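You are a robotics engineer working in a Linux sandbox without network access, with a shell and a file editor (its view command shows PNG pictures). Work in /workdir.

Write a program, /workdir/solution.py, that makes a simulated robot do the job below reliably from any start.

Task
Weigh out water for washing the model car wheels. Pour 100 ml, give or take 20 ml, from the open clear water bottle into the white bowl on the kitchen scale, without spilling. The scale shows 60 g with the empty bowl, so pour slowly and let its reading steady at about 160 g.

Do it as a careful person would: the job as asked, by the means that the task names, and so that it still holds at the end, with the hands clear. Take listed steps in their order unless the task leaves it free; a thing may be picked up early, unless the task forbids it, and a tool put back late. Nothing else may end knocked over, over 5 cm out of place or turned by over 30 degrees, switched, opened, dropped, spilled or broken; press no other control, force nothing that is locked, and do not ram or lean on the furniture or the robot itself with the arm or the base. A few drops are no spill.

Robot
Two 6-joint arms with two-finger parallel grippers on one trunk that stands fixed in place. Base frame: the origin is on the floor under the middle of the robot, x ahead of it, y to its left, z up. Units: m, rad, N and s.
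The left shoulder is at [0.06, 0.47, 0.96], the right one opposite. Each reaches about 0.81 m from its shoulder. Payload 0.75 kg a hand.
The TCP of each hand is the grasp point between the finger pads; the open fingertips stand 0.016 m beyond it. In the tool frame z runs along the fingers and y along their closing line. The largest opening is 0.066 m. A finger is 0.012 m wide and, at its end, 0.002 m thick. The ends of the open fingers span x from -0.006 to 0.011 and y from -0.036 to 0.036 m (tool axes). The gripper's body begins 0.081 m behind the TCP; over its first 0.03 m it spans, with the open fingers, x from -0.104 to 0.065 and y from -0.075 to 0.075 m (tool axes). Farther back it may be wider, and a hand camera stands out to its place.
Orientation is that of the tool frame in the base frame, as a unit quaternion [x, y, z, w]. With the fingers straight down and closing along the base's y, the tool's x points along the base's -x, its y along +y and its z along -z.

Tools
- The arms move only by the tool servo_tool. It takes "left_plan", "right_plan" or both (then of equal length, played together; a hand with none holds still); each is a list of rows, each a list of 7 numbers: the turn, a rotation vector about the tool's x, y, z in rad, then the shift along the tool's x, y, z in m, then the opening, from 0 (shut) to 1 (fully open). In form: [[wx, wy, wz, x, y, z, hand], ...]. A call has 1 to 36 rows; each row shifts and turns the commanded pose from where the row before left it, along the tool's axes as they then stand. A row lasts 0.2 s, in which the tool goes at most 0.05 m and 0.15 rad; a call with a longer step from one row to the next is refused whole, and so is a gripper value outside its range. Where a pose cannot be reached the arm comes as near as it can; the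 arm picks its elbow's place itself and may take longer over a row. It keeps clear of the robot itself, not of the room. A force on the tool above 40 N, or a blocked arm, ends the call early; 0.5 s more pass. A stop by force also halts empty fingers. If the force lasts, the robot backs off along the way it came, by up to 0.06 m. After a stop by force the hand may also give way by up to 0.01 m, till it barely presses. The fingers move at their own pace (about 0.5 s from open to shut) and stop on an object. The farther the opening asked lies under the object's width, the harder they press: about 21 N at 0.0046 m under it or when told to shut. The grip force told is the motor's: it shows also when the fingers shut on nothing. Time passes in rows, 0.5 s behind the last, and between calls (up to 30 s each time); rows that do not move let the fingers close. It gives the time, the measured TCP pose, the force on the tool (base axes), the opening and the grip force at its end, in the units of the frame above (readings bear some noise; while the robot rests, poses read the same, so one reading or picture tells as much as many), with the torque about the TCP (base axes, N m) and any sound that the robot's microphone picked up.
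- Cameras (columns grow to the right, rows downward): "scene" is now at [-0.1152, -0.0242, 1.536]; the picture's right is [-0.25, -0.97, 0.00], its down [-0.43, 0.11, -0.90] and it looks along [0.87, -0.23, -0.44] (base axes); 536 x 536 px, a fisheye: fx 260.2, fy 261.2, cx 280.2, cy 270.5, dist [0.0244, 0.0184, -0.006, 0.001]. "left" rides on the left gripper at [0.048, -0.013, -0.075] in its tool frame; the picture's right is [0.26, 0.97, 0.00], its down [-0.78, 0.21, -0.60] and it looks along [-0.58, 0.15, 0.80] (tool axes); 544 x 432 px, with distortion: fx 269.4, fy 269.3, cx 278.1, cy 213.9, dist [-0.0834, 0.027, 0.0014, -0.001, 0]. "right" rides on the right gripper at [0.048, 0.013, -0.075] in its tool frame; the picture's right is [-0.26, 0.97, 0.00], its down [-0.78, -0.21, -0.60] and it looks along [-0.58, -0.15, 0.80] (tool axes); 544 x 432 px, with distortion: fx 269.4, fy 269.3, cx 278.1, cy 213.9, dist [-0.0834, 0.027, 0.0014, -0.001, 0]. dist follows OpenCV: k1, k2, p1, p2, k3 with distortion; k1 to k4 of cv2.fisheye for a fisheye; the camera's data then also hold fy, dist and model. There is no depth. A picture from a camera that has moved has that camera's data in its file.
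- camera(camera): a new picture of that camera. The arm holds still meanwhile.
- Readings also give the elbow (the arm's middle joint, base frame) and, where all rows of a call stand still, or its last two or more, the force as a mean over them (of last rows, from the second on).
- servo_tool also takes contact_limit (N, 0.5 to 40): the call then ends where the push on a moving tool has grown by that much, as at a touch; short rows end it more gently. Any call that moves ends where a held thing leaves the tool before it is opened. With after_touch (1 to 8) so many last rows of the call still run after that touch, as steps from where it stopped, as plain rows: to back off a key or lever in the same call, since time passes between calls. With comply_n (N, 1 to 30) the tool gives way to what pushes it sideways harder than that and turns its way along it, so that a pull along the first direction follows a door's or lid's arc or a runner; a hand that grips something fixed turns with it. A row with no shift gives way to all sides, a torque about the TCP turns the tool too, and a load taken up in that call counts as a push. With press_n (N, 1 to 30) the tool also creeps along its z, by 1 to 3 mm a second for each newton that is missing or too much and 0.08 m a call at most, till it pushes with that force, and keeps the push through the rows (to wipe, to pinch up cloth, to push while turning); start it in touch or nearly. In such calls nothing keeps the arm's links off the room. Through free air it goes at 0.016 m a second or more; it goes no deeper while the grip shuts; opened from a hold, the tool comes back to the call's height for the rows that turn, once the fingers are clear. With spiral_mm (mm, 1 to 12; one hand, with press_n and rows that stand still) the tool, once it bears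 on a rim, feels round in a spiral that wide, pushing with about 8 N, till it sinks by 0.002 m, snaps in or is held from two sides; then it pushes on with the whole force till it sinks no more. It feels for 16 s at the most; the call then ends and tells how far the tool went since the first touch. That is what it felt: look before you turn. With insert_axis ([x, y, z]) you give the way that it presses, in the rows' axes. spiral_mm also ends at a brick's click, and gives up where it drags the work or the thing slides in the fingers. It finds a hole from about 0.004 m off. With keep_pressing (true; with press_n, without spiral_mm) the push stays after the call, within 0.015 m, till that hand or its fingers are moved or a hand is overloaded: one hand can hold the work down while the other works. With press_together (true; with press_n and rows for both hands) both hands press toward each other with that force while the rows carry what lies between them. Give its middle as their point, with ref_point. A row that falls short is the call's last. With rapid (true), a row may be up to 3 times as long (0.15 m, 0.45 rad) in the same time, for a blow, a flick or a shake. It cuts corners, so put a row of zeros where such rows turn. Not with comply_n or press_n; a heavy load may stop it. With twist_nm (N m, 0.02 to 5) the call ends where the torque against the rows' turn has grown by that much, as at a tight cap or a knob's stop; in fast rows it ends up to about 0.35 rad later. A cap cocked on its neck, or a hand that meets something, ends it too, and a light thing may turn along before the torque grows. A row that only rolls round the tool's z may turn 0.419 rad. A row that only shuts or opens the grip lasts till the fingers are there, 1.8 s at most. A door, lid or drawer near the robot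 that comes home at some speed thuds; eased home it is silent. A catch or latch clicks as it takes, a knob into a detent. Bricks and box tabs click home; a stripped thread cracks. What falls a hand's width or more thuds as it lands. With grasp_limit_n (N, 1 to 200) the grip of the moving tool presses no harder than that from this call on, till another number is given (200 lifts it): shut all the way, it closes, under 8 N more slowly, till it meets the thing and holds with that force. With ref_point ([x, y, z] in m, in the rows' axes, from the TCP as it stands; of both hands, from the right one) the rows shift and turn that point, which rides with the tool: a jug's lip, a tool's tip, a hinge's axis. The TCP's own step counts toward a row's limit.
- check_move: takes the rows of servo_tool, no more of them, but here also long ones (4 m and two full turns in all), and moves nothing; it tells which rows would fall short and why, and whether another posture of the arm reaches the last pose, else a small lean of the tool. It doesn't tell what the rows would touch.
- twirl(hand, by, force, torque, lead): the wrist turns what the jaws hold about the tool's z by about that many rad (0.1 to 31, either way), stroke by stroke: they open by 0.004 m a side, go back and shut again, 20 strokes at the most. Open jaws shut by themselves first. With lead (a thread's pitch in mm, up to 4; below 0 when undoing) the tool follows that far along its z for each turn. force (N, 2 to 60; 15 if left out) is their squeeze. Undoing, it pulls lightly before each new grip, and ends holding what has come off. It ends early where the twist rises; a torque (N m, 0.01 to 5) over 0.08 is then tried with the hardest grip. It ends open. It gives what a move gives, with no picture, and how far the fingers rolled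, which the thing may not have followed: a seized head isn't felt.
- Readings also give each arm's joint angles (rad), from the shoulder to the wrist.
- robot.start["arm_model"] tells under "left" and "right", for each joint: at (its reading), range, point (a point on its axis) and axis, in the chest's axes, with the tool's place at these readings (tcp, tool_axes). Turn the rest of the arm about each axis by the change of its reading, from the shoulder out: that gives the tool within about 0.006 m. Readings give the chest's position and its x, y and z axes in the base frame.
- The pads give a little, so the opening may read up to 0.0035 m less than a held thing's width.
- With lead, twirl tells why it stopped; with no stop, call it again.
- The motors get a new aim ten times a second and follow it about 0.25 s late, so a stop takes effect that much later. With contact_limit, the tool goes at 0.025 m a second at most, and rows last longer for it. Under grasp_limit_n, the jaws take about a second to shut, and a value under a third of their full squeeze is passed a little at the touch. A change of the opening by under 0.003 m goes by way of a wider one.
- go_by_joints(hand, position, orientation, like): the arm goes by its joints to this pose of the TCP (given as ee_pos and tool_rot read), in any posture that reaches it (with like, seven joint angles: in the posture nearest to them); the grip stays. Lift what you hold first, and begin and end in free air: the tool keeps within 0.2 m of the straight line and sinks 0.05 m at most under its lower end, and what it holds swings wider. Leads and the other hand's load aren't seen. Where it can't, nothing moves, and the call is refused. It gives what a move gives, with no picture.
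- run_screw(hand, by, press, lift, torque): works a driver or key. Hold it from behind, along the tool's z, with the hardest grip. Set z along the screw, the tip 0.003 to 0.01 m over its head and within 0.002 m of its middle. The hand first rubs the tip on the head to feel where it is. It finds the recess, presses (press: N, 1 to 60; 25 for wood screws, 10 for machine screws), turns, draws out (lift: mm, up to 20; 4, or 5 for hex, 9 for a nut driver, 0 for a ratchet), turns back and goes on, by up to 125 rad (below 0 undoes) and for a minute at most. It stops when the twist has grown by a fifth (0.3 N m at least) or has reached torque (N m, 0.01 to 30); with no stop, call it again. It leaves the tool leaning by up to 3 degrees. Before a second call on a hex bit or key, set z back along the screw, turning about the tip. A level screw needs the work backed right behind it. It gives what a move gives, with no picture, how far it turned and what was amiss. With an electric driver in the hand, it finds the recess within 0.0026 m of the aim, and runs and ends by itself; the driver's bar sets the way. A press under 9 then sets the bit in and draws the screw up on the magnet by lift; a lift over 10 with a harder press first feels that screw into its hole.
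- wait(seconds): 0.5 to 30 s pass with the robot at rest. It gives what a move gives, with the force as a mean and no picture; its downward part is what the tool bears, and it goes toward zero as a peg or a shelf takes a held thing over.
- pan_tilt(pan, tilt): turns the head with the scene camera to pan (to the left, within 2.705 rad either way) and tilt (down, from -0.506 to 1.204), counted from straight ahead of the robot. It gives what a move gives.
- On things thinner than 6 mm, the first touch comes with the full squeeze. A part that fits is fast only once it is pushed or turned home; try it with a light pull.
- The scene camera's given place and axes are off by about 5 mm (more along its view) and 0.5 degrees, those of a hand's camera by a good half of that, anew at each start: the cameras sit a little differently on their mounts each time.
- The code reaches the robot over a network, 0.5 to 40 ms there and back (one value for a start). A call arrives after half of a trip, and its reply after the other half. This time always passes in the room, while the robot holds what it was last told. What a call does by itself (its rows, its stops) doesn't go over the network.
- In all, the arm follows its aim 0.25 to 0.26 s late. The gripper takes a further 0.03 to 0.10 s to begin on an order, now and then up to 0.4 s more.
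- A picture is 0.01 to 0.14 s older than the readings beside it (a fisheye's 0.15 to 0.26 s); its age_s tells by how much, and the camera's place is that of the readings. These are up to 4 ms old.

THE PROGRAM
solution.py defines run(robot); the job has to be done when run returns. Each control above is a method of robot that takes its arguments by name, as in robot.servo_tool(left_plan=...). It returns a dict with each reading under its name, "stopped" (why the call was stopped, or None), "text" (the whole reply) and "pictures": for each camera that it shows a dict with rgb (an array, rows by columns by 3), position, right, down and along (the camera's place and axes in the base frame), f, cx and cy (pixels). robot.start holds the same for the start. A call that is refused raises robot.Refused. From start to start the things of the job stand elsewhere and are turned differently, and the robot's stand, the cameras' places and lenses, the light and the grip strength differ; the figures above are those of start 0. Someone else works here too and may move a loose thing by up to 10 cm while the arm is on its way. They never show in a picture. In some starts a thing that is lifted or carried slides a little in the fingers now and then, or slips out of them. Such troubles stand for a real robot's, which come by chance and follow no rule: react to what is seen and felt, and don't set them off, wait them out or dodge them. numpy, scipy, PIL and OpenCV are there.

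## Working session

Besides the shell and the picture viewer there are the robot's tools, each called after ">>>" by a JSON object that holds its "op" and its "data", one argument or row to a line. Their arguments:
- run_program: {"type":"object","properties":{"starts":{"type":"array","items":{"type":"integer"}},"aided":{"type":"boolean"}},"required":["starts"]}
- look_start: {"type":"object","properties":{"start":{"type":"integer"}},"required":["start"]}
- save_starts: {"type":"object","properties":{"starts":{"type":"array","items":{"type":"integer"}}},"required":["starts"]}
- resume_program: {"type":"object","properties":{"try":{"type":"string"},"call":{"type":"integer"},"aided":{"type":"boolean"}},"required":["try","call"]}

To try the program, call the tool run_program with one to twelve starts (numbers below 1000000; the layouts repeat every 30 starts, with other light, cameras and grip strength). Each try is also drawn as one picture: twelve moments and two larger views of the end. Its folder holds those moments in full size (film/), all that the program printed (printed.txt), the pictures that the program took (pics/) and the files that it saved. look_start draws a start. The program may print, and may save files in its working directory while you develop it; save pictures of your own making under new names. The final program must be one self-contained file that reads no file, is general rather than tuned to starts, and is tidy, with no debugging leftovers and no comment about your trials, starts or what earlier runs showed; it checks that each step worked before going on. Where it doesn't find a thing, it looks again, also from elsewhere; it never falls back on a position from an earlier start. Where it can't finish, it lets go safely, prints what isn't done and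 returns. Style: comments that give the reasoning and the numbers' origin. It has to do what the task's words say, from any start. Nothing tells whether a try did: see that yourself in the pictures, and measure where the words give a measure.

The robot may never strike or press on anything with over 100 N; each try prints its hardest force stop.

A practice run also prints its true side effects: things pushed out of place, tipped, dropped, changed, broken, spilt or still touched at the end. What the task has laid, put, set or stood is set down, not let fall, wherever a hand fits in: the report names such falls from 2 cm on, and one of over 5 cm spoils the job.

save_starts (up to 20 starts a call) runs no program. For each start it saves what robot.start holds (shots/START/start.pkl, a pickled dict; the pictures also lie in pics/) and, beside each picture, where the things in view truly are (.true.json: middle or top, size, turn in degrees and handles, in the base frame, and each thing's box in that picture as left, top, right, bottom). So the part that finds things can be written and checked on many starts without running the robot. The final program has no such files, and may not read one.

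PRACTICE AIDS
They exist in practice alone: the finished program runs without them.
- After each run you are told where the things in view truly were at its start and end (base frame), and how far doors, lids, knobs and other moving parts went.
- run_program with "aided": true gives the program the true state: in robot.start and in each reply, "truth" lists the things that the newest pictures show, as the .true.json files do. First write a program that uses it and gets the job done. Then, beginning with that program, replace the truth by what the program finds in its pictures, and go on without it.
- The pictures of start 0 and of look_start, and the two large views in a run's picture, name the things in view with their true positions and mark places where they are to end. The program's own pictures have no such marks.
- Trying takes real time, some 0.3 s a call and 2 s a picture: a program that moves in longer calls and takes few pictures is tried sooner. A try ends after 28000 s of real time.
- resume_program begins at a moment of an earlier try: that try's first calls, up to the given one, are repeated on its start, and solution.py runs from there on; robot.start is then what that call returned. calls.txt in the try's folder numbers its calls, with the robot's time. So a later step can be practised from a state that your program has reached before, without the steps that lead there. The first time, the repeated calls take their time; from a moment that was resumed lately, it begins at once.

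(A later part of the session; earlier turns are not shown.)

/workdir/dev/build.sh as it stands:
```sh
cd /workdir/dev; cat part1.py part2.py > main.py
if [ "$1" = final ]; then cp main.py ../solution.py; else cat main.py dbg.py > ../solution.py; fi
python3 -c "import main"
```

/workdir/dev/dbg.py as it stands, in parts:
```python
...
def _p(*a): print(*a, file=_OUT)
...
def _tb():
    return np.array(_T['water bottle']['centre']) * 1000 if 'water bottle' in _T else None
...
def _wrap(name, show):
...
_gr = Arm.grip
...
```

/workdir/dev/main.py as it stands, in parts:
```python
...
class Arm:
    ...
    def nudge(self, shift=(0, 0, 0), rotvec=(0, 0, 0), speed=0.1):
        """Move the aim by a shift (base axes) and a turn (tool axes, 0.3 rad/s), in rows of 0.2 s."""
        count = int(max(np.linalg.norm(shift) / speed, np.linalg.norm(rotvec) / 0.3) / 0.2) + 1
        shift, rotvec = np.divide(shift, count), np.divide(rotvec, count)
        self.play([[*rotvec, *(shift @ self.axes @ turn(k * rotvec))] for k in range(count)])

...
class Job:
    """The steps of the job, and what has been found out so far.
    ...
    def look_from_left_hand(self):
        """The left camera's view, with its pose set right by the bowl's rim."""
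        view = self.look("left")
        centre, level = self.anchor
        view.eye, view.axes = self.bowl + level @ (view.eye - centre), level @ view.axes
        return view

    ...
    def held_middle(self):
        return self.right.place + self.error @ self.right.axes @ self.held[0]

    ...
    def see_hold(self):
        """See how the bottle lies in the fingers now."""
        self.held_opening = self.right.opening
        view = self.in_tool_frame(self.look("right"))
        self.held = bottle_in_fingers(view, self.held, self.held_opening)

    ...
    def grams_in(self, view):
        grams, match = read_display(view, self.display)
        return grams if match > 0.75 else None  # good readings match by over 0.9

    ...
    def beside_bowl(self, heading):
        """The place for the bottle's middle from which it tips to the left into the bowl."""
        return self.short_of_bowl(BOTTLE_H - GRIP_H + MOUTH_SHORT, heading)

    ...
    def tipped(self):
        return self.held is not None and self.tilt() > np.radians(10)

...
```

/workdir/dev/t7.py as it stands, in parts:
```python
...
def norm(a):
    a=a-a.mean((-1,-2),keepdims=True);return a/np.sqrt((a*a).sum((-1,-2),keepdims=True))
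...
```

```bash
cd /workdir/dev; sh build.sh final; for d in /workdir/runs/040_*; do echo "=== $d"; grep -E 'RELEASE| hold |Slipped|STOPPED|carry|let_go|INJECT|set_down|put_back|SOUND|take_bottle' $d/debug.txt | cut -c1-230; done
```

```text
=== /workdir/runs/040_start0
 29 t= 33.5 take_bottle True heading 32.0 err [ 0.6  0.6 -0.7] offset [ 0.   0.5 -0.5] held [-1.3 -0.5  0.2] true [ 638. -106.  907.] 52.0
INJECT case 4
    43 hold  [-1.2 -0.5  0.2] -> [23.2 -0.6 -1.3] [ 0.3 -0.5] open 0.0595 tilt 0.0 true [ 636. -106.  907.]
 43 t= 45.3 carry Slipped()
RELEASE 45 open 0.0595 true [ 636. -106.  907.] tilt 0 [0.8, 1.013]
 49 t= 55.5 let_go [ 636. -106.  906.] 51.0
 80 t= 90.2 take_bottle True heading 32.0 err [ 0.5  0.7 -0.7] offset [-2.2  1.6 -0.8] held [-1.3 -0.6 -0.7] true [ 636. -106.  907.] 51.0
    93 hold  [-1.1 -0.5 -0.8] -> [28.5 -0.   3.7] [-0.3  0.2] open 0.06 tilt 0.0 true [ 639. -103.  907.]
 93 t=101.6 carry Slipped()
RELEASE 95 open 0.0596 true [ 638. -103.  907.] tilt 0 [0.8, 1.013]
 99 t=111.5 let_go [ 638. -102.  906.] 51.0
129 t=143.1 take_bottle True heading 33.0 err [ 0.6  0.6 -0.5] offset [-0.9  2.7 -0.7] held [-2.5 -0.4  3. ] true [ 637. -101.  907.] 51.0
147 t=157.4 carry [-2.5 -0.4  3. ] [ 0.7 -1. ] open 0.0593 mid [ 636.7 -103.3  933.3] true [ 637. -103.  940.] F [  1.1   0.2 -12.6]
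INJECT 150 loosen, move [0, 0, -16] true [656. -73. 943.]
    154 hold  [-2.4 -0.4  2.9] -> [16.5  0.4 18. ] [-0.2 -1.4] open 0.0593 tilt 0.0 true [658. -72. 907.]
154 t=166.0 carry Slipped()
RELEASE 156 open 0.0593 true [657. -72. 907.] tilt 0 [0.8, 1.013]
160 t=177.8 let_go [657. -72. 906.] 46.0
190 t=215.2 take_bottle True heading 34.0 err [ 0.8  0.1 -0.3] offset [-2.2  0.5 -0.7] held [-1.8  0.4 -0.6] true [656. -71. 907.] 46.0
206 t=229.8 carry [-1.6  0.4 -0.7] [ 0.5 -1. ] open 0.0593 mid [657.5 -68.8 931.7] true [656. -70. 939.] F [ 17.8  11.6 -12.2]
210 t=234.2 carry [-1.7  0.3 -0.7] [ 0.5 -1. ] open 0.0593 mid [671.  -41.6 937.7] true [670. -45. 944.] F [-19.4 -15.8   2.8]
    293 hold  [-1.7  0.5 -0.7] -> [ 3.6  0.3 -1.4] [-0. -2.] open 0.0593 tilt -0.0 true [670. -43. 935.]
301 t=292.4 carry [ 3.4  0.2 -1.3] [ 0.1 -2.1] open 0.0593 mid [ 638.8 -103.2  935.9] true [ 638. -105.  943.] F [17.4 11.5 -9.7]
305 t=296.5 carry [ 3.3  0.2 -1.2] [ 0.1 -2.1] open 0.0593 mid [ 637.3 -105.1  899.9] true [ 637. -107.  907.] F [-13.9  -9.1   5.4]
305 t=296.5 put_back true [ 637. -107.  907.]
RELEASE 307 open 0.0593 true [ 637. -107.  907.] tilt 1 [0.8, 1.014]
311 t=307.1 let_go [ 636. -106.  906.] 46.0
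=== /workdir/runs/040_start12
 29 t= 36.1 take_bottle True heading 32.0 err [0.7 1.6 4.3] offset [  2.4 -35.9   5.8] held [-1.6 -0.2  1.1] true [ 614. -130.  906.] 118.0
INJECT case 0
 48 t= 51.6 carry [-1.6 -0.2  0.7] [-0.2 -1.8] open 0.0587 mid [ 619.8 -118.   933.4] true [ 614. -130.  940.] F [ 15.4   8.2 -12.8]
 58 t= 60.1 carry [-1.6 -0.3  0.7] [-0.2 -1.8] open 0.0587 mid [600.3 -97.9 934.7] true [ 596. -109.  945.] F [-8.6 -7.6  4.2]
151 t=119.3 carry [-1.7 -0.3  0.6] [-0.2 -1.8] open 0.0585 mid [ 619.9 -118.5  932.5] true [ 615. -130.  939.] F [ 14.2   8.7 -13.1]
    155 hold  [-1.5 -0.2  0.5] -> [-0.   0.  -5.1] [-0.3 -4.8] open 0.0575 tilt 0.0 true [ 608. -134.  907.]
157 t=125.9 carry [-0.   0.1 -5.1] [-0.4 -2.2] open 0.0575 mid [ 620.7 -119.4  900. ] true [ 616. -131.  907.] F [-14.2  -7.8   7.8]
157 t=125.9 put_back true [ 616. -131.  907.]
RELEASE 159 open 0.0575 true [ 616. -131.  907.] tilt 0 [0.8, 1.013]
163 t=137.5 let_go [ 617. -130.  906.] 119.0
=== /workdir/runs/040_start2
 27 t= 33.9 take_bottle True heading 27.0 err [-0.4 -0.5  2. ] offset [12.7 -6.7 -0. ] held [-1.5 -0.9  0.4] true [ 640. -179.  906.] -41.0
INJECT case 2
 42 t= 46.2 carry [-1.4 -0.8  0.4] [ 0.3 -0.5] open 0.0585 mid [ 632.  -182.6  932.7] true [ 640. -179.  939.] F [ 15.4   7.9 -12.7]
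 52 t= 55.2 carry [-1.4 -0.8  0.4] [ 0.2 -0.5] open 0.0585 mid [629.  -87.2 935.1] true [637. -84. 943.] F [-16.9 -14.    2.9]
INJECT 134 loosen, move [0, 0, 0] true [638. -82. 939.]
    137 hold  [-1.3 -0.6  0.3] -> [30.5 -1.3  3.1] [ 1.6 -0.7] open 0.0585 tilt 0.0 true [640. -82. 907.]
137 t=107.3 put_back Slipped()
RELEASE 139 open 0.0585 true [640. -82. 907.] tilt 2 [0.8, 1.015]
143 t=119.2 let_go [642. -85. 906.] -53.0
171 t=155.1 take_bottle True heading 33.0 err [-0.4 -0.8  1.4] offset [ 9.9 -5.9  0.3] held [-1.2 -0.1  0.4] true [642. -85. 907.] -53.0
179 t=163.5 carry [-1.1 -0.1  0.2] [ 0.4 -1.1] open 0.0585 mid [637.1 -89.3 932. ] true [641. -85. 939.] F [  7.2   4.7 -11.4]
189 t=173.2 carry [-1.  -0.   0.2] [ 0.4 -1. ] open 0.0585 mid [ 634.8 -183.8  935.8] true [ 641. -179.  943.] F [ 18.3   9.  -11.7]
193 t=177.9 carry [-1.  -0.   0.2] [ 0.5 -0.9] open 0.0585 mid [ 633.9 -185.3  900. ] true [ 640. -181.  907.] F [-13.3  -8.1   7. ]
193 t=177.9 put_back true [ 640. -181.  907.]
RELEASE 195 open 0.0585 true [ 640. -180.  907.] tilt 0 [0.8, 1.013]
199 t=189.4 let_go [ 640. -180.  906.] -61.0
=== /workdir/runs/040_start3
    29 hold  [0. 0. 0.] -> [-4.   0.4  1.6] [0.3 0.5] open 0.0596 tilt -0.0 true [ 664. -170.  906.]
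 29 t= 33.9 take_bottle True heading 26.0 err [-0.5  1.2  0.3] offset [-11.9   3.3   4.3] held [-4.   0.4  1.6] true [ 664. -170.  906.] -53.0
INJECT case 1
    46 hold  [-3.8  0.4  1.4] -> [35.2 -0.3  6.6] [0.5 0.1] open 0.0595 tilt -0.0 true [ 668. -168.  907.]
 46 t= 48.9 carry Slipped()
RELEASE 48 open 0.0595 true [ 668. -168.  908.] tilt 0 [0.801, 1.015]
 52 t= 60.2 let_go [ 668. -167.  906.] -49.0
 85 t= 97.2 take_bottle True heading 26.0 err [-0.4  1.2  0.3] offset [-13.4   5.8   4.2] held [-2.1  0.1  3.2] true [ 668. -165.  907.] -49.0
102 t=111.9 carry [-1.9  0.   3.1] [ 0.9 -1. ] open 0.059 mid [ 676.7 -171.5  936.6] true [ 667. -163.  943.] F [ 16.6   9.2 -12.9]
INJECT 107 loosen, move [0, 0, 0] true [ 660. -109.  941.]
    110 hold  [-1.9  0.   3.1] -> [34.5 -1.6  7.7] [ 3.7 -0.2] open 0.0607 tilt 0.0 true [ 665. -108.  908.]
110 t=120.5 carry Slipped()
RELEASE 112 open 0.0607 true [ 665. -108.  908.] tilt 4 [0.799, 1.016]
116 t=132.4 let_go [ 668. -114.  906.] -62.0
154 t=175.6 take_bottle True heading 29.0 err [-0.5  1.3  0.4] offset [-9.   8.7  4.5] held [-0.6  0.6  1.9] true [ 671. -111.  907.] -52.0
171 t=192.2 carry [-0.6  0.5  1.9] [ 0.7 -1.7] open 0.0597 mid [ 674.7 -120.4  931.9] true [ 670. -109.  938.] F [ 15.5   9.  -11.4]
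175 t=196.3 carry [-0.4  0.6  1.8] [ 0.6 -1.6] open 0.0597 mid [ 666.6 -119.8  933.4] true [ 662. -109.  940.] F [  5.8   3.4 -12. ]
260 t=248.4 carry [-0.4  0.7  1.7] [ 0.6 -1.8] open 0.0595 mid [ 668.5 -119.4  937.4] true [ 662. -103.  941.] F [-8.3 -5.6  4.7]
270 t=261.4 carry [-0.4  0.6  1.7] [ 0.6 -1.6] open 0.0595 mid [ 669.7 -181.2  933.4] true [ 665. -170.  940.] F [ 17.2   9.7 -11.9]
274 t=265.5 carry [-0.5  0.6  1.8] [ 0.6 -1.7] open 0.0595 mid [ 668.8 -183.3  900.1] true [ 664. -173.  907.] F [-13.7  -6.8   6.3]
274 t=265.5 put_back true [ 664. -173.  907.]
RELEASE 276 open 0.0595 true [ 664. -173.  907.] tilt 0 [0.8, 1.013]
280 t=275.8 let_go [ 664. -172.  906.] -57.0
=== /workdir/runs/040_start4
 25 t= 29.9 take_bottle True heading 31.0 err [-1.5  2.8  0.4] offset [-13.6  -8.4   9.7] held [-2.3  0.2  0.4] true [ 569. -173.  907.] 6.0
INJECT case 5
 42 t= 43.6 carry [-2.1  0.2  0.1] [-0.1 -0.8] open 0.0594 mid [ 572.7 -166.1  934.3] true [ 568. -173.  941.] F [ -1.    1.6 -14.2]
INJECT 45 loosen, move [-30, 0, 0] true [ 586. -138.  952.]
    49 hold  [-2.1  0.2  0.2] -> [56.6  0.1  0.8] [-0.1 -0.8] open 0.0489 tilt 0.0 true [ 594. -134.  907.]
 49 t= 51.5 carry Slipped()
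RELEASE 51 open 0.0488 true [ 594. -134.  907.] tilt 1 [0.8, 1.014]
 55 t= 60.4 let_go [ 594. -135.  906.] 13.0
 79 t= 90.4 take_bottle True heading 32.0 err [-1.6  2.4  0.1] offset [-15.8 -11.1   9.5] held [-1.6  0.6 -0.9] true [ 594. -135.  906.] 13.0
 94 t=103.4 carry [-1.4  0.6 -0.9] [ 0.3 -0.9] open 0.0593 mid [ 600.1 -125.6  934. ] true [ 594. -135.  940.] F [ 12.4   8.6 -13.1]
100 t=108.9 carry [-0.3  0.3 -1.8] [ 0.3 -1.3] open 0.0592 mid [ 607.9 -100.7  933.7] true [ 601. -108.  941.] F [-12.3 -10.7   2.6]
195 t=169.9 carry [-0.2  0.3 -1.7] [ 0.3 -1.6] open 0.0592 mid [ 574.4 -163.9  936. ] true [ 568. -173.  941.] F [ 12.1   9.1 -12.4]
    197 hold  [-0.2  0.3 -1.7] -> [ 5.   0.2 -2.1] [ 0.2 -2.6] open 0.0592 tilt -0.0 true [ 568. -175.  940.]
199 t=174.5 carry [ 5.   0.2 -2.1] [ 0.2 -2.5] open 0.0592 mid [ 575.2 -163.2  900.4] true [ 569. -173.  907.] F [-10.1  -5.7   7. ]
199 t=174.5 put_back true [ 569. -173.  907.]
RELEASE 201 open 0.0592 true [ 569. -172.  907.] tilt 1 [0.8, 1.014]
205 t=185.4 let_go [ 570. -170.  906.] 15.0
=== /workdir/runs/040_start6
 27 t= 32.6 take_bottle True heading 29.0 err [0.2 0.9 1.1] offset [ 11.8 -10.7   1.4] held [-0.5 -0.3  0.5] true [ 584. -184.  906.] 167.0
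INJECT case 3
 44 t= 46.3 carry [-0.4 -0.3  0.5] [ 0.2 -1.2] open 0.0587 mid [ 572.4 -179.4  935.8] true [ 584. -184.  942.] F [  4.6   2.9 -13.9]
 52 t= 53.6 carry [-0.3 -0.2  0.5] [ 0.1 -1.2] open 0.0587 mid [ 586.9 -113.2  935.3] true [ 599. -118.  942.] F [-13.  -11.9   3.1]
INJECT 146 loosen, move [0, 0, 0] true [ 593. -149.  941.]
    149 hold  [-0.4 -0.3  0.5] -> [40.  -0.   1.9] [ 0.1 -0.1] open 0.0594 tilt 0.0 true [ 594. -149.  907.]
149 t=115.3 carry Slipped()
149 t=115.3 put_back Slipped()
RELEASE 151 open 0.0594 true [ 594. -149.  907.] tilt 0 [0.8, 1.014]
155 t=126.8 let_go [ 594. -150.  906.] 161.0
180 t=160.4 take_bottle True heading 32.0 err [0.1 0.6 1.3] offset [ 10.8 -15.4   1.5] held [-0.6  0.7  0.4] true [ 594. -150.  907.] 161.0
186 t=167.4 carry [-0.7  0.6  0.5] [ 0.4 -0.6] open 0.0592 mid [ 582.6 -140.8  931.8] true [ 593. -150.  938.] F [ 10.3   5.4 -10.7]
190 t=171.5 carry [-0.7  0.5  0.5] [ 0.4 -0.6] open 0.0592 mid [ 574.  -175.2  935.3] true [ 585. -184.  941.] F [ 13.9   7.4 -11.5]
194 t=176.0 carry [-0.6  0.6  0.4] [ 0.4 -0.4] open 0.0592 mid [ 574.4 -175.6  900. ] true [ 585. -184.  907.] F [-11.9  -4.8   6.7]
194 t=176.0 put_back true [ 585. -184.  907.]
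RELEASE 196 open 0.0592 true [ 586. -184.  907.] tilt 0 [0.8, 1.013]
200 t=188.0 let_go [ 586. -184.  906.] 157.0
=== /workdir/runs/040_start8
 25 t= 32.0 take_bottle True heading 30.0 err [-0.2  2.5  0.1] offset [-10.5  -5.8   8.4] held [-0.9  0.  -0.3] true [ 617. -151.  906.] -114.0
INJECT case 2
 41 t= 45.8 carry [-0.8  0.  -0.4] [-0.  -0.8] open 0.0582 mid [ 619.  -147.8  932.3] true [ 617. -151.  939.] F [ 16.8  10.2 -12.9]
 49 t= 53.6 carry [-0.7  0.1 -0.5] [-0.  -0.8] open 0.0582 mid [641.8 -70.8 934.6] true [639. -71. 942.] F [-17.  -14.3   3.1]
INJECT 141 loosen, move [0, 0, 0] true [639. -69. 939.]
    144 hold  [-0.7  0.2 -0.6] -> [31.5 -1.   2.8] [ 1.6 -0.4] open 0.0587 tilt -0.0 true [643. -69. 907.]
144 t=113.0 put_back Slipped()
RELEASE 146 open 0.0587 true [643. -69. 907.] tilt 1 [0.8, 1.014]
150 t=125.2 let_go [643. -71. 906.] -111.0
174 t=159.5 take_bottle True heading 34.0 err [-0.5  2.3 -0.1] offset [-9.8 -5.4  8.2] held [-2.2  0.  -0.6] true [644. -71. 907.] -111.0
180 t=166.4 carry [-2.2  0.  -0.6] [-0.1  0.1] open 0.0581 mid [644.2 -69.2 933.3] true [643. -72. 940.] F [17.  11.2 -9.8]
190 t=177.4 carry [-2.3 -0.1 -0.5] [-0.1  0.1] open 0.0581 mid [ 618.  -146.6  935.1] true [ 616. -149.  941.] F [ 15.8   9.7 -10.5]
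194 t=182.3 carry [-2.2  0.1 -0.6] [-0.1  0.2] open 0.0577 mid [ 617.4 -150.6  900.3] true [ 616. -153.  907.] F [-13.2  -6.7   8.4]
194 t=182.3 put_back true [ 616. -153.  907.]
RELEASE 196 open 0.0577 true [ 617. -153.  907.] tilt 0 [0.8, 1.013]
200 t=193.5 let_go [ 616. -153.  906.] -115.0
=== /workdir/runs/040_start9
 25 t= 32.4 take_bottle True heading 31.0 err [ 0.2  1.2 -1.2] offset [-18.2   6.7   2.7] held [1.3 0.4 0.8] true [667. -91. 907.] 43.0
INJECT case 1
 43 t= 47.7 carry [1.7 0.3 0.7] [ 0.1 -1.9] open 0.059 mid [677.9 -91.5 934.2] true [667. -91. 941.] F [ 15.6   8.9 -12.6]
INJECT 46 loosen, move [0, 0, 0] true [642. -70. 942.]
    49 hold  [1.7 0.3 0.7] -> [46.   0.2  3.8] [ 0.6 -0. ] open 0.0564 tilt 0.0 true [645. -69. 907.]
 49 t= 54.0 carry Slipped()
RELEASE 51 open 0.056 true [645. -69. 907.] tilt 0 [0.8, 1.013]
 55 t= 65.9 let_go [645. -69. 906.] 35.0
 89 t=104.5 take_bottle True heading 34.0 err [ 0.   1.1 -1.3] offset [-16.3   7.3   3.1] held [-1.8  0.1  1. ] true [646. -68. 907.] 37.0
105 t=118.0 carry [-1.5  0.2  0.4] [ 0.2 -2. ] open 0.0591 mid [655.3 -70.5 932.6] true [646. -69. 939.] F [ 18.2  12.2 -13.7]
109 t=121.5 carry [-1.4  0.2  0.3] [ 0.1 -1.9] open 0.0591 mid [651.  -72.1 935.6] true [642. -70. 942.] F [-2.4 -2.9 -8.7]
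196 t=177.2 carry [-1.4  0.2  0.2] [ 0.2 -2. ] open 0.0587 mid [652.7 -70.5 929.4] true [642. -64. 932.] F [-2.7 -1.  -3.7]
204 t=189.8 carry [-1.4  0.2  0.2] [ 0.2 -1.9] open 0.0589 mid [675.9 -94.1 933.2] true [667. -92. 940.] F [  4.2   1.8 -11.4]
212 t=197.8 carry [-1.5  0.3  0.3] [ 0.1 -2.1] open 0.0589 mid [677.7 -92.1 899.9] true [669. -91. 907.] F [ 0.1 -0.7  1.7]
212 t=197.8 put_back true [669. -91. 907.]
RELEASE 214 open 0.0589 true [669. -90. 907.] tilt 0 [0.8, 1.013]
218 t=210.0 let_go [668. -91. 906.] 36.0
```

```bash
cd /workdir/dev; cat > tail_inj2.py <<'EOF'

# practice only: a poor first grip that the program only "notices" at a chosen moment, aloft
_CASE = {}
def _case(s):
    if not _CASE:
        seed = int(abs(np.sum(s.robot.start['left_ee_pos']) + np.sum(s.robot.start['right_ee_pos'])) * 1e4)
        _CASE.update(k=seed % 6, made=False, done=False)
        _p('INJECT case', _CASE['k'])
    return _CASE['k']
_tk = Job.take_bottle
def _take(s, bottle):
    ok = _tk(s, bottle); k = _case(s)
    if ok and not _CASE['made']:
        _CASE['made'] = True
        low, ahead = [(0, -17), (0, -17), (0, -15), (24, 0), (24, 0), (12, -22)][k]
        hand = s.right; goal = hand.place - hand.axes @ np.array([low, 0, ahead]) / 1000
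        _gr(hand, False)
        for _ in range(3):
            if np.linalg.norm(goal - hand.place) > 0.002: hand.nudge(goal - hand.place, speed=0.03)
        _gr(hand, True)
        s.see_hold(); _p('INJECT poor grip', low, ahead, s.held[0] * 1000)
    return ok
Job.take_bottle = _take
_hs = Job.hold_is_sound
Job.hold_is_sound = lambda s: _hs(s) or not _CASE['done']
_ck = Job.check_hold
def _check(s):
    _ck(s); k = _case(s)
    if _CASE['done']: return
    height = s.held_middle()[2] - s.home[2]
    dist = np.linalg.norm((s.held_middle() - s.home)[:2])
    there = s.pour_heading is not None and np.linalg.norm(s.held_middle() - s.beside_bowl(s.pour_heading)) < 0.012
    if (k in (0, 3) and height > 0.025 and dist > 0.025) or (k in (1, 5) and there) or (k in (2, 4) and s.tipped() and s.grams_in(s.look_from_left_hand()) not in (None, 60)):
        _CASE['done'] = True; _p('INJECT', len(_LOG) - 1, 'Slipped now', 'true', _tb()); raise Slipped
Job.check_hold = _check
_wrap('set_down', lambda s, o: ['true', _tb()])
_wrap('put_back', lambda s, o: ['true', _tb()])
EOF
cat main.py dbg.py tail_inj2.py > ../solution.py; cd ..; python3 -c "import solution"
```

```text
(no output)
```

>>> {"op": "run_program", "data": {
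  "starts": [17,13,5,7,10,19,21],
  "aided": true
}}

```text
start 17: the program ran to its end; ended at 275 s after 276 calls; force stops 0; side effects: none; picture: runs/041_start17/film.png
truly, at the start (base frame, m): water bottle middle [0.633, -0.115, 0.906], turned -43.0 degrees; wash bowl middle [0.584, 0.047, 0.849], turned -135.0 degrees; kitchen scale tare button middle [0.549, -0.066, 0.819], slid to -0.0 (shut 0.0, open 0.002); kitchen scale middle [0.571, 0.034, 0.809], turned -45.0 degrees
truly, at the end (base frame, m): water bottle middle [0.633, -0.113, 0.906], turned -43.0 degrees; wash bowl middle [0.584, 0.047, 0.849], turned -135.0 degrees; kitchen scale tare button middle [0.549, -0.066, 0.819], slid to -0.0 (shut 0.0, open 0.002); soldering iron cord middle [0.735, -0.21, 0.808]; kitchen scale middle [0.571, 0.034, 0.809], turned -45.0 degrees; soldering station heat dial middle [0.791, -0.114, 0.887], turned to 0.0 degrees (shut 0.0, open 270.0)
truly, parts that move: kitchen scale tare button slides from 0 (shut) to 2 (open) mm: -0 at the start, -0 to -0 on the way, -0 at the end; soldering station heat dial turns from 0 (shut) to 270 (open) degrees: 0 at the start, 0 to 0 on the way, 0 at the end
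The scale has steadied at 157 g: 97 ml are in the bowl.

start 13: the program ran to its end; ended at 280 s after 262 calls; force stops 0; side effects: none; picture: runs/041_start13/film.png
truly, at the start (base frame, m): water bottle middle [0.593, -0.146, 0.906], turned -125.0 degrees; wash bowl middle [0.584, 0.047, 0.849], turned -135.0 degrees; kitchen scale tare button middle [0.549, -0.066, 0.819], slid to -0.0 (shut 0.0, open 0.002); kitchen scale middle [0.571, 0.034, 0.809], turned -45.0 degrees
truly, at the end (base frame, m): water bottle middle [0.593, -0.145, 0.906], turned -135.0 degrees; wash bowl middle [0.584, 0.047, 0.849], turned -135.0 degrees; kitchen scale tare button middle [0.549, -0.066, 0.819], slid to -0.0 (shut 0.0, open 0.002); kitchen scale middle [0.571, 0.034, 0.809], turned -45.0 degrees; soldering station heat dial middle [0.791, -0.115, 0.887], turned to 0.0 degrees (shut 0.0, open 270.0)
truly, parts that move: kitchen scale tare button slides from 0 (shut) to 2 (open) mm: -0 at the start, -0 to -0 on the way, -0 at the end; soldering station heat dial turns from 0 (shut) to 270 (open) degrees: 0 at the start, 0 to 0 on the way, 0 at the end
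The scale has steadied at 156 g: 96 ml are in the bowl.

start 5: the program ran to its end; ended at 295 s after 251 calls; force stops 0; side effects: none; picture: runs/041_start5/film.png
truly, at the start (base frame, m): water bottle middle [0.595, -0.148, 0.906], turned -55.0 degrees; wash bowl middle [0.584, 0.047, 0.849], turned -135.0 degrees; kitchen scale tare button middle [0.549, -0.066, 0.819], slid to -0.0 (shut 0.0, open 0.002); kitchen scale middle [0.571, 0.034, 0.809], turned -45.0 degrees
truly, at the end (base frame, m): water bottle middle [0.595, -0.149, 0.906], turned -58.0 degrees; wash bowl middle [0.584, 0.047, 0.849], turned -135.0 degrees; kitchen scale tare button middle [0.549, -0.066, 0.819], slid to -0.0 (shut 0.0, open 0.002); soldering iron cord middle [0.735, -0.21, 0.808]; kitchen scale middle [0.571, 0.034, 0.809], turned -45.0 degrees; soldering station heat dial middle [0.791, -0.115, 0.887], turned to 0.0 degrees (shut 0.0, open 270.0)
truly, parts that move: kitchen scale tare button slides from 0 (shut) to 2 (open) mm: -0 at the start, -0 to -0 on the way, -0 at the end; soldering station heat dial turns from 0 (shut) to 270 (open) degrees: 0 at the start, 0 to 0 on the way, 0 at the end
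The scale has steadied at 157 g: 97 ml are in the bowl.

start 7: the program ran to its end; ended at 329 s after 343 calls; force stops 0; side effects: none; picture: runs/041_start7/film.png
truly, at the start (base frame, m): water bottle middle [0.663, -0.148, 0.906], turned -177.0 degrees; wash bowl middle [0.619, 0.011, 0.849], turned -135.0 degrees; kitchen scale tare button middle [0.585, -0.101, 0.819], slid to -0.0 (shut 0.0, open 0.002); kitchen scale middle [0.607, -0.001, 0.809], turned -45.0 degrees
truly, at the end (base frame, m): water bottle middle [0.665, -0.149, 0.906], turned 179.0 degrees; wash bowl middle [0.619, 0.011, 0.849], turned -135.0 degrees; kitchen scale tare button middle [0.585, -0.101, 0.819], slid to -0.0 (shut 0.0, open 0.002); kitchen scale middle [0.607, -0.001, 0.809], turned -45.0 degrees; soldering station heat dial middle [0.826, -0.15, 0.887], turned to 0.0 degrees (shut 0.0, open 270.0)
truly, parts that move: kitchen scale tare button slides from 0 (shut) to 2 (open) mm: -0 at the start, -0 to -0 on the way, -0 at the end; soldering station heat dial turns from 0 (shut) to 270 (open) degrees: 0 at the start, 0 to 0 on the way, 0 at the end
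The scale has steadied at 158 g: 98 ml are in the bowl.

start 10: the program ran to its end; ended at 214 s after 245 calls; force stops 0; side effects: none; picture: runs/041_start10/film.png
truly, at the start (base frame, m): water bottle middle [0.617, -0.192, 0.906], turned -45.0 degrees; wash bowl middle [0.549, 0.011, 0.849], turned -135.0 degrees; kitchen scale middle [0.536, -0.001, 0.809], turned -45.0 degrees
truly, at the end (base frame, m): water bottle middle [0.617, -0.193, 0.906], turned -58.0 degrees; wash bowl middle [0.549, 0.011, 0.849], turned -135.0 degrees; kitchen scale tare button middle [0.514, -0.101, 0.819], slid to -0.0 (shut 0.0, open 0.002); soldering iron cord middle [0.699, -0.246, 0.808]; soldering station heat dial middle [0.755, -0.15, 0.887], turned to 0.0 degrees (shut 0.0, open 270.0); kitchen scale middle [0.536, -0.001, 0.809], turned -45.0 degrees; soldering station middle [0.791, -0.157, 0.84], turned -45.0 degrees; lid middle [0.813, -0.389, 0.806], turned -135.0 degrees; soldering iron middle [0.832, -0.193, 0.834], turned -45.0 degrees
truly, parts that move: soldering station heat dial turns from 0 (shut) to 270 (open) degrees: 0 at the start, 0 to 0 on the way, 0 at the end; top sideboard drawer slides from 0 (shut) to 308 (open) mm: 0 at the start, 0 to 0 on the way, 0 at the end; kitchen scale tare button slides from 0 (shut) to 2 (open) mm: -0 at the start, -0 to -0 on the way, -0 at the end
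The scale has steadied at 160 g: 100 ml are in the bowl.

start 19: the program ran to its end; ended at 405 s after 372 calls; force stops 0; side effects: none; picture: runs/041_start19/film.png
truly, at the start (base frame, m): water bottle middle [0.605, -0.134, 0.906], turned 65.0 degrees; wash bowl middle [0.584, 0.047, 0.849], turned -135.0 degrees; kitchen scale tare button middle [0.549, -0.066, 0.819], slid to -0.0 (shut 0.0, open 0.002); kitchen scale middle [0.571, 0.034, 0.809], turned -45.0 degrees
truly, at the end (base frame, m): water bottle middle [0.606, -0.132, 0.906], turned 67.0 degrees; wash bowl middle [0.584, 0.047, 0.849], turned -135.0 degrees; kitchen scale tare button middle [0.549, -0.066, 0.819], slid to -0.0 (shut 0.0, open 0.002); kitchen scale middle [0.571, 0.034, 0.809], turned -45.0 degrees
truly, parts that move: kitchen scale tare button slides from 0 (shut) to 2 (open) mm: -0 at the start, -0 to -0 on the way, -0 at the end; soldering station heat dial turns from 0 (shut) to 270 (open) degrees: 0 at the start, 0 to 0 on the way, 0 at the end
The scale has steadied at 155 g: 95 ml are in the bowl.

start 21: the program ran to its end; ended at 241 s after 225 calls; force stops 0; side effects: none; picture: runs/041_start21/film.png
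truly, at the start (base frame, m): water bottle middle [0.666, -0.082, 0.906], turned -29.0 degrees; wash bowl middle [0.549, 0.011, 0.849], turned -135.0 degrees; kitchen scale tare button middle [0.514, -0.101, 0.819], slid to -0.0 (shut 0.0, open 0.002); kitchen scale middle [0.536, -0.001, 0.809], turned -45.0 degrees
truly, at the end (base frame, m): water bottle middle [0.667, -0.08, 0.906], turned -37.0 degrees; wash bowl middle [0.549, 0.011, 0.849], turned -135.0 degrees; kitchen scale tare button middle [0.514, -0.101, 0.819], slid to -0.0 (shut 0.0, open 0.002); soldering iron cord middle [0.699, -0.246, 0.808]; soldering station heat dial middle [0.755, -0.15, 0.887], turned to 0.0 degrees (shut 0.0, open 270.0); kitchen scale middle [0.536, -0.001, 0.809], turned -45.0 degrees; soldering station middle [0.791, -0.157, 0.84], turned -45.0 degrees; lid middle [0.813, -0.389, 0.806], turned -135.0 degrees
truly, parts that move: kitchen scale tare button slides from 0 (shut) to 2 (open) mm: -0 at the start, -0 to -0 on the way, -0 at the end; soldering station heat dial turns from 0 (shut) to 270 (open) degrees: 0 at the start, 0 to 0 on the way, 0 at the end
The scale has steadied at 156 g: 96 ml are in the bowl.
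```

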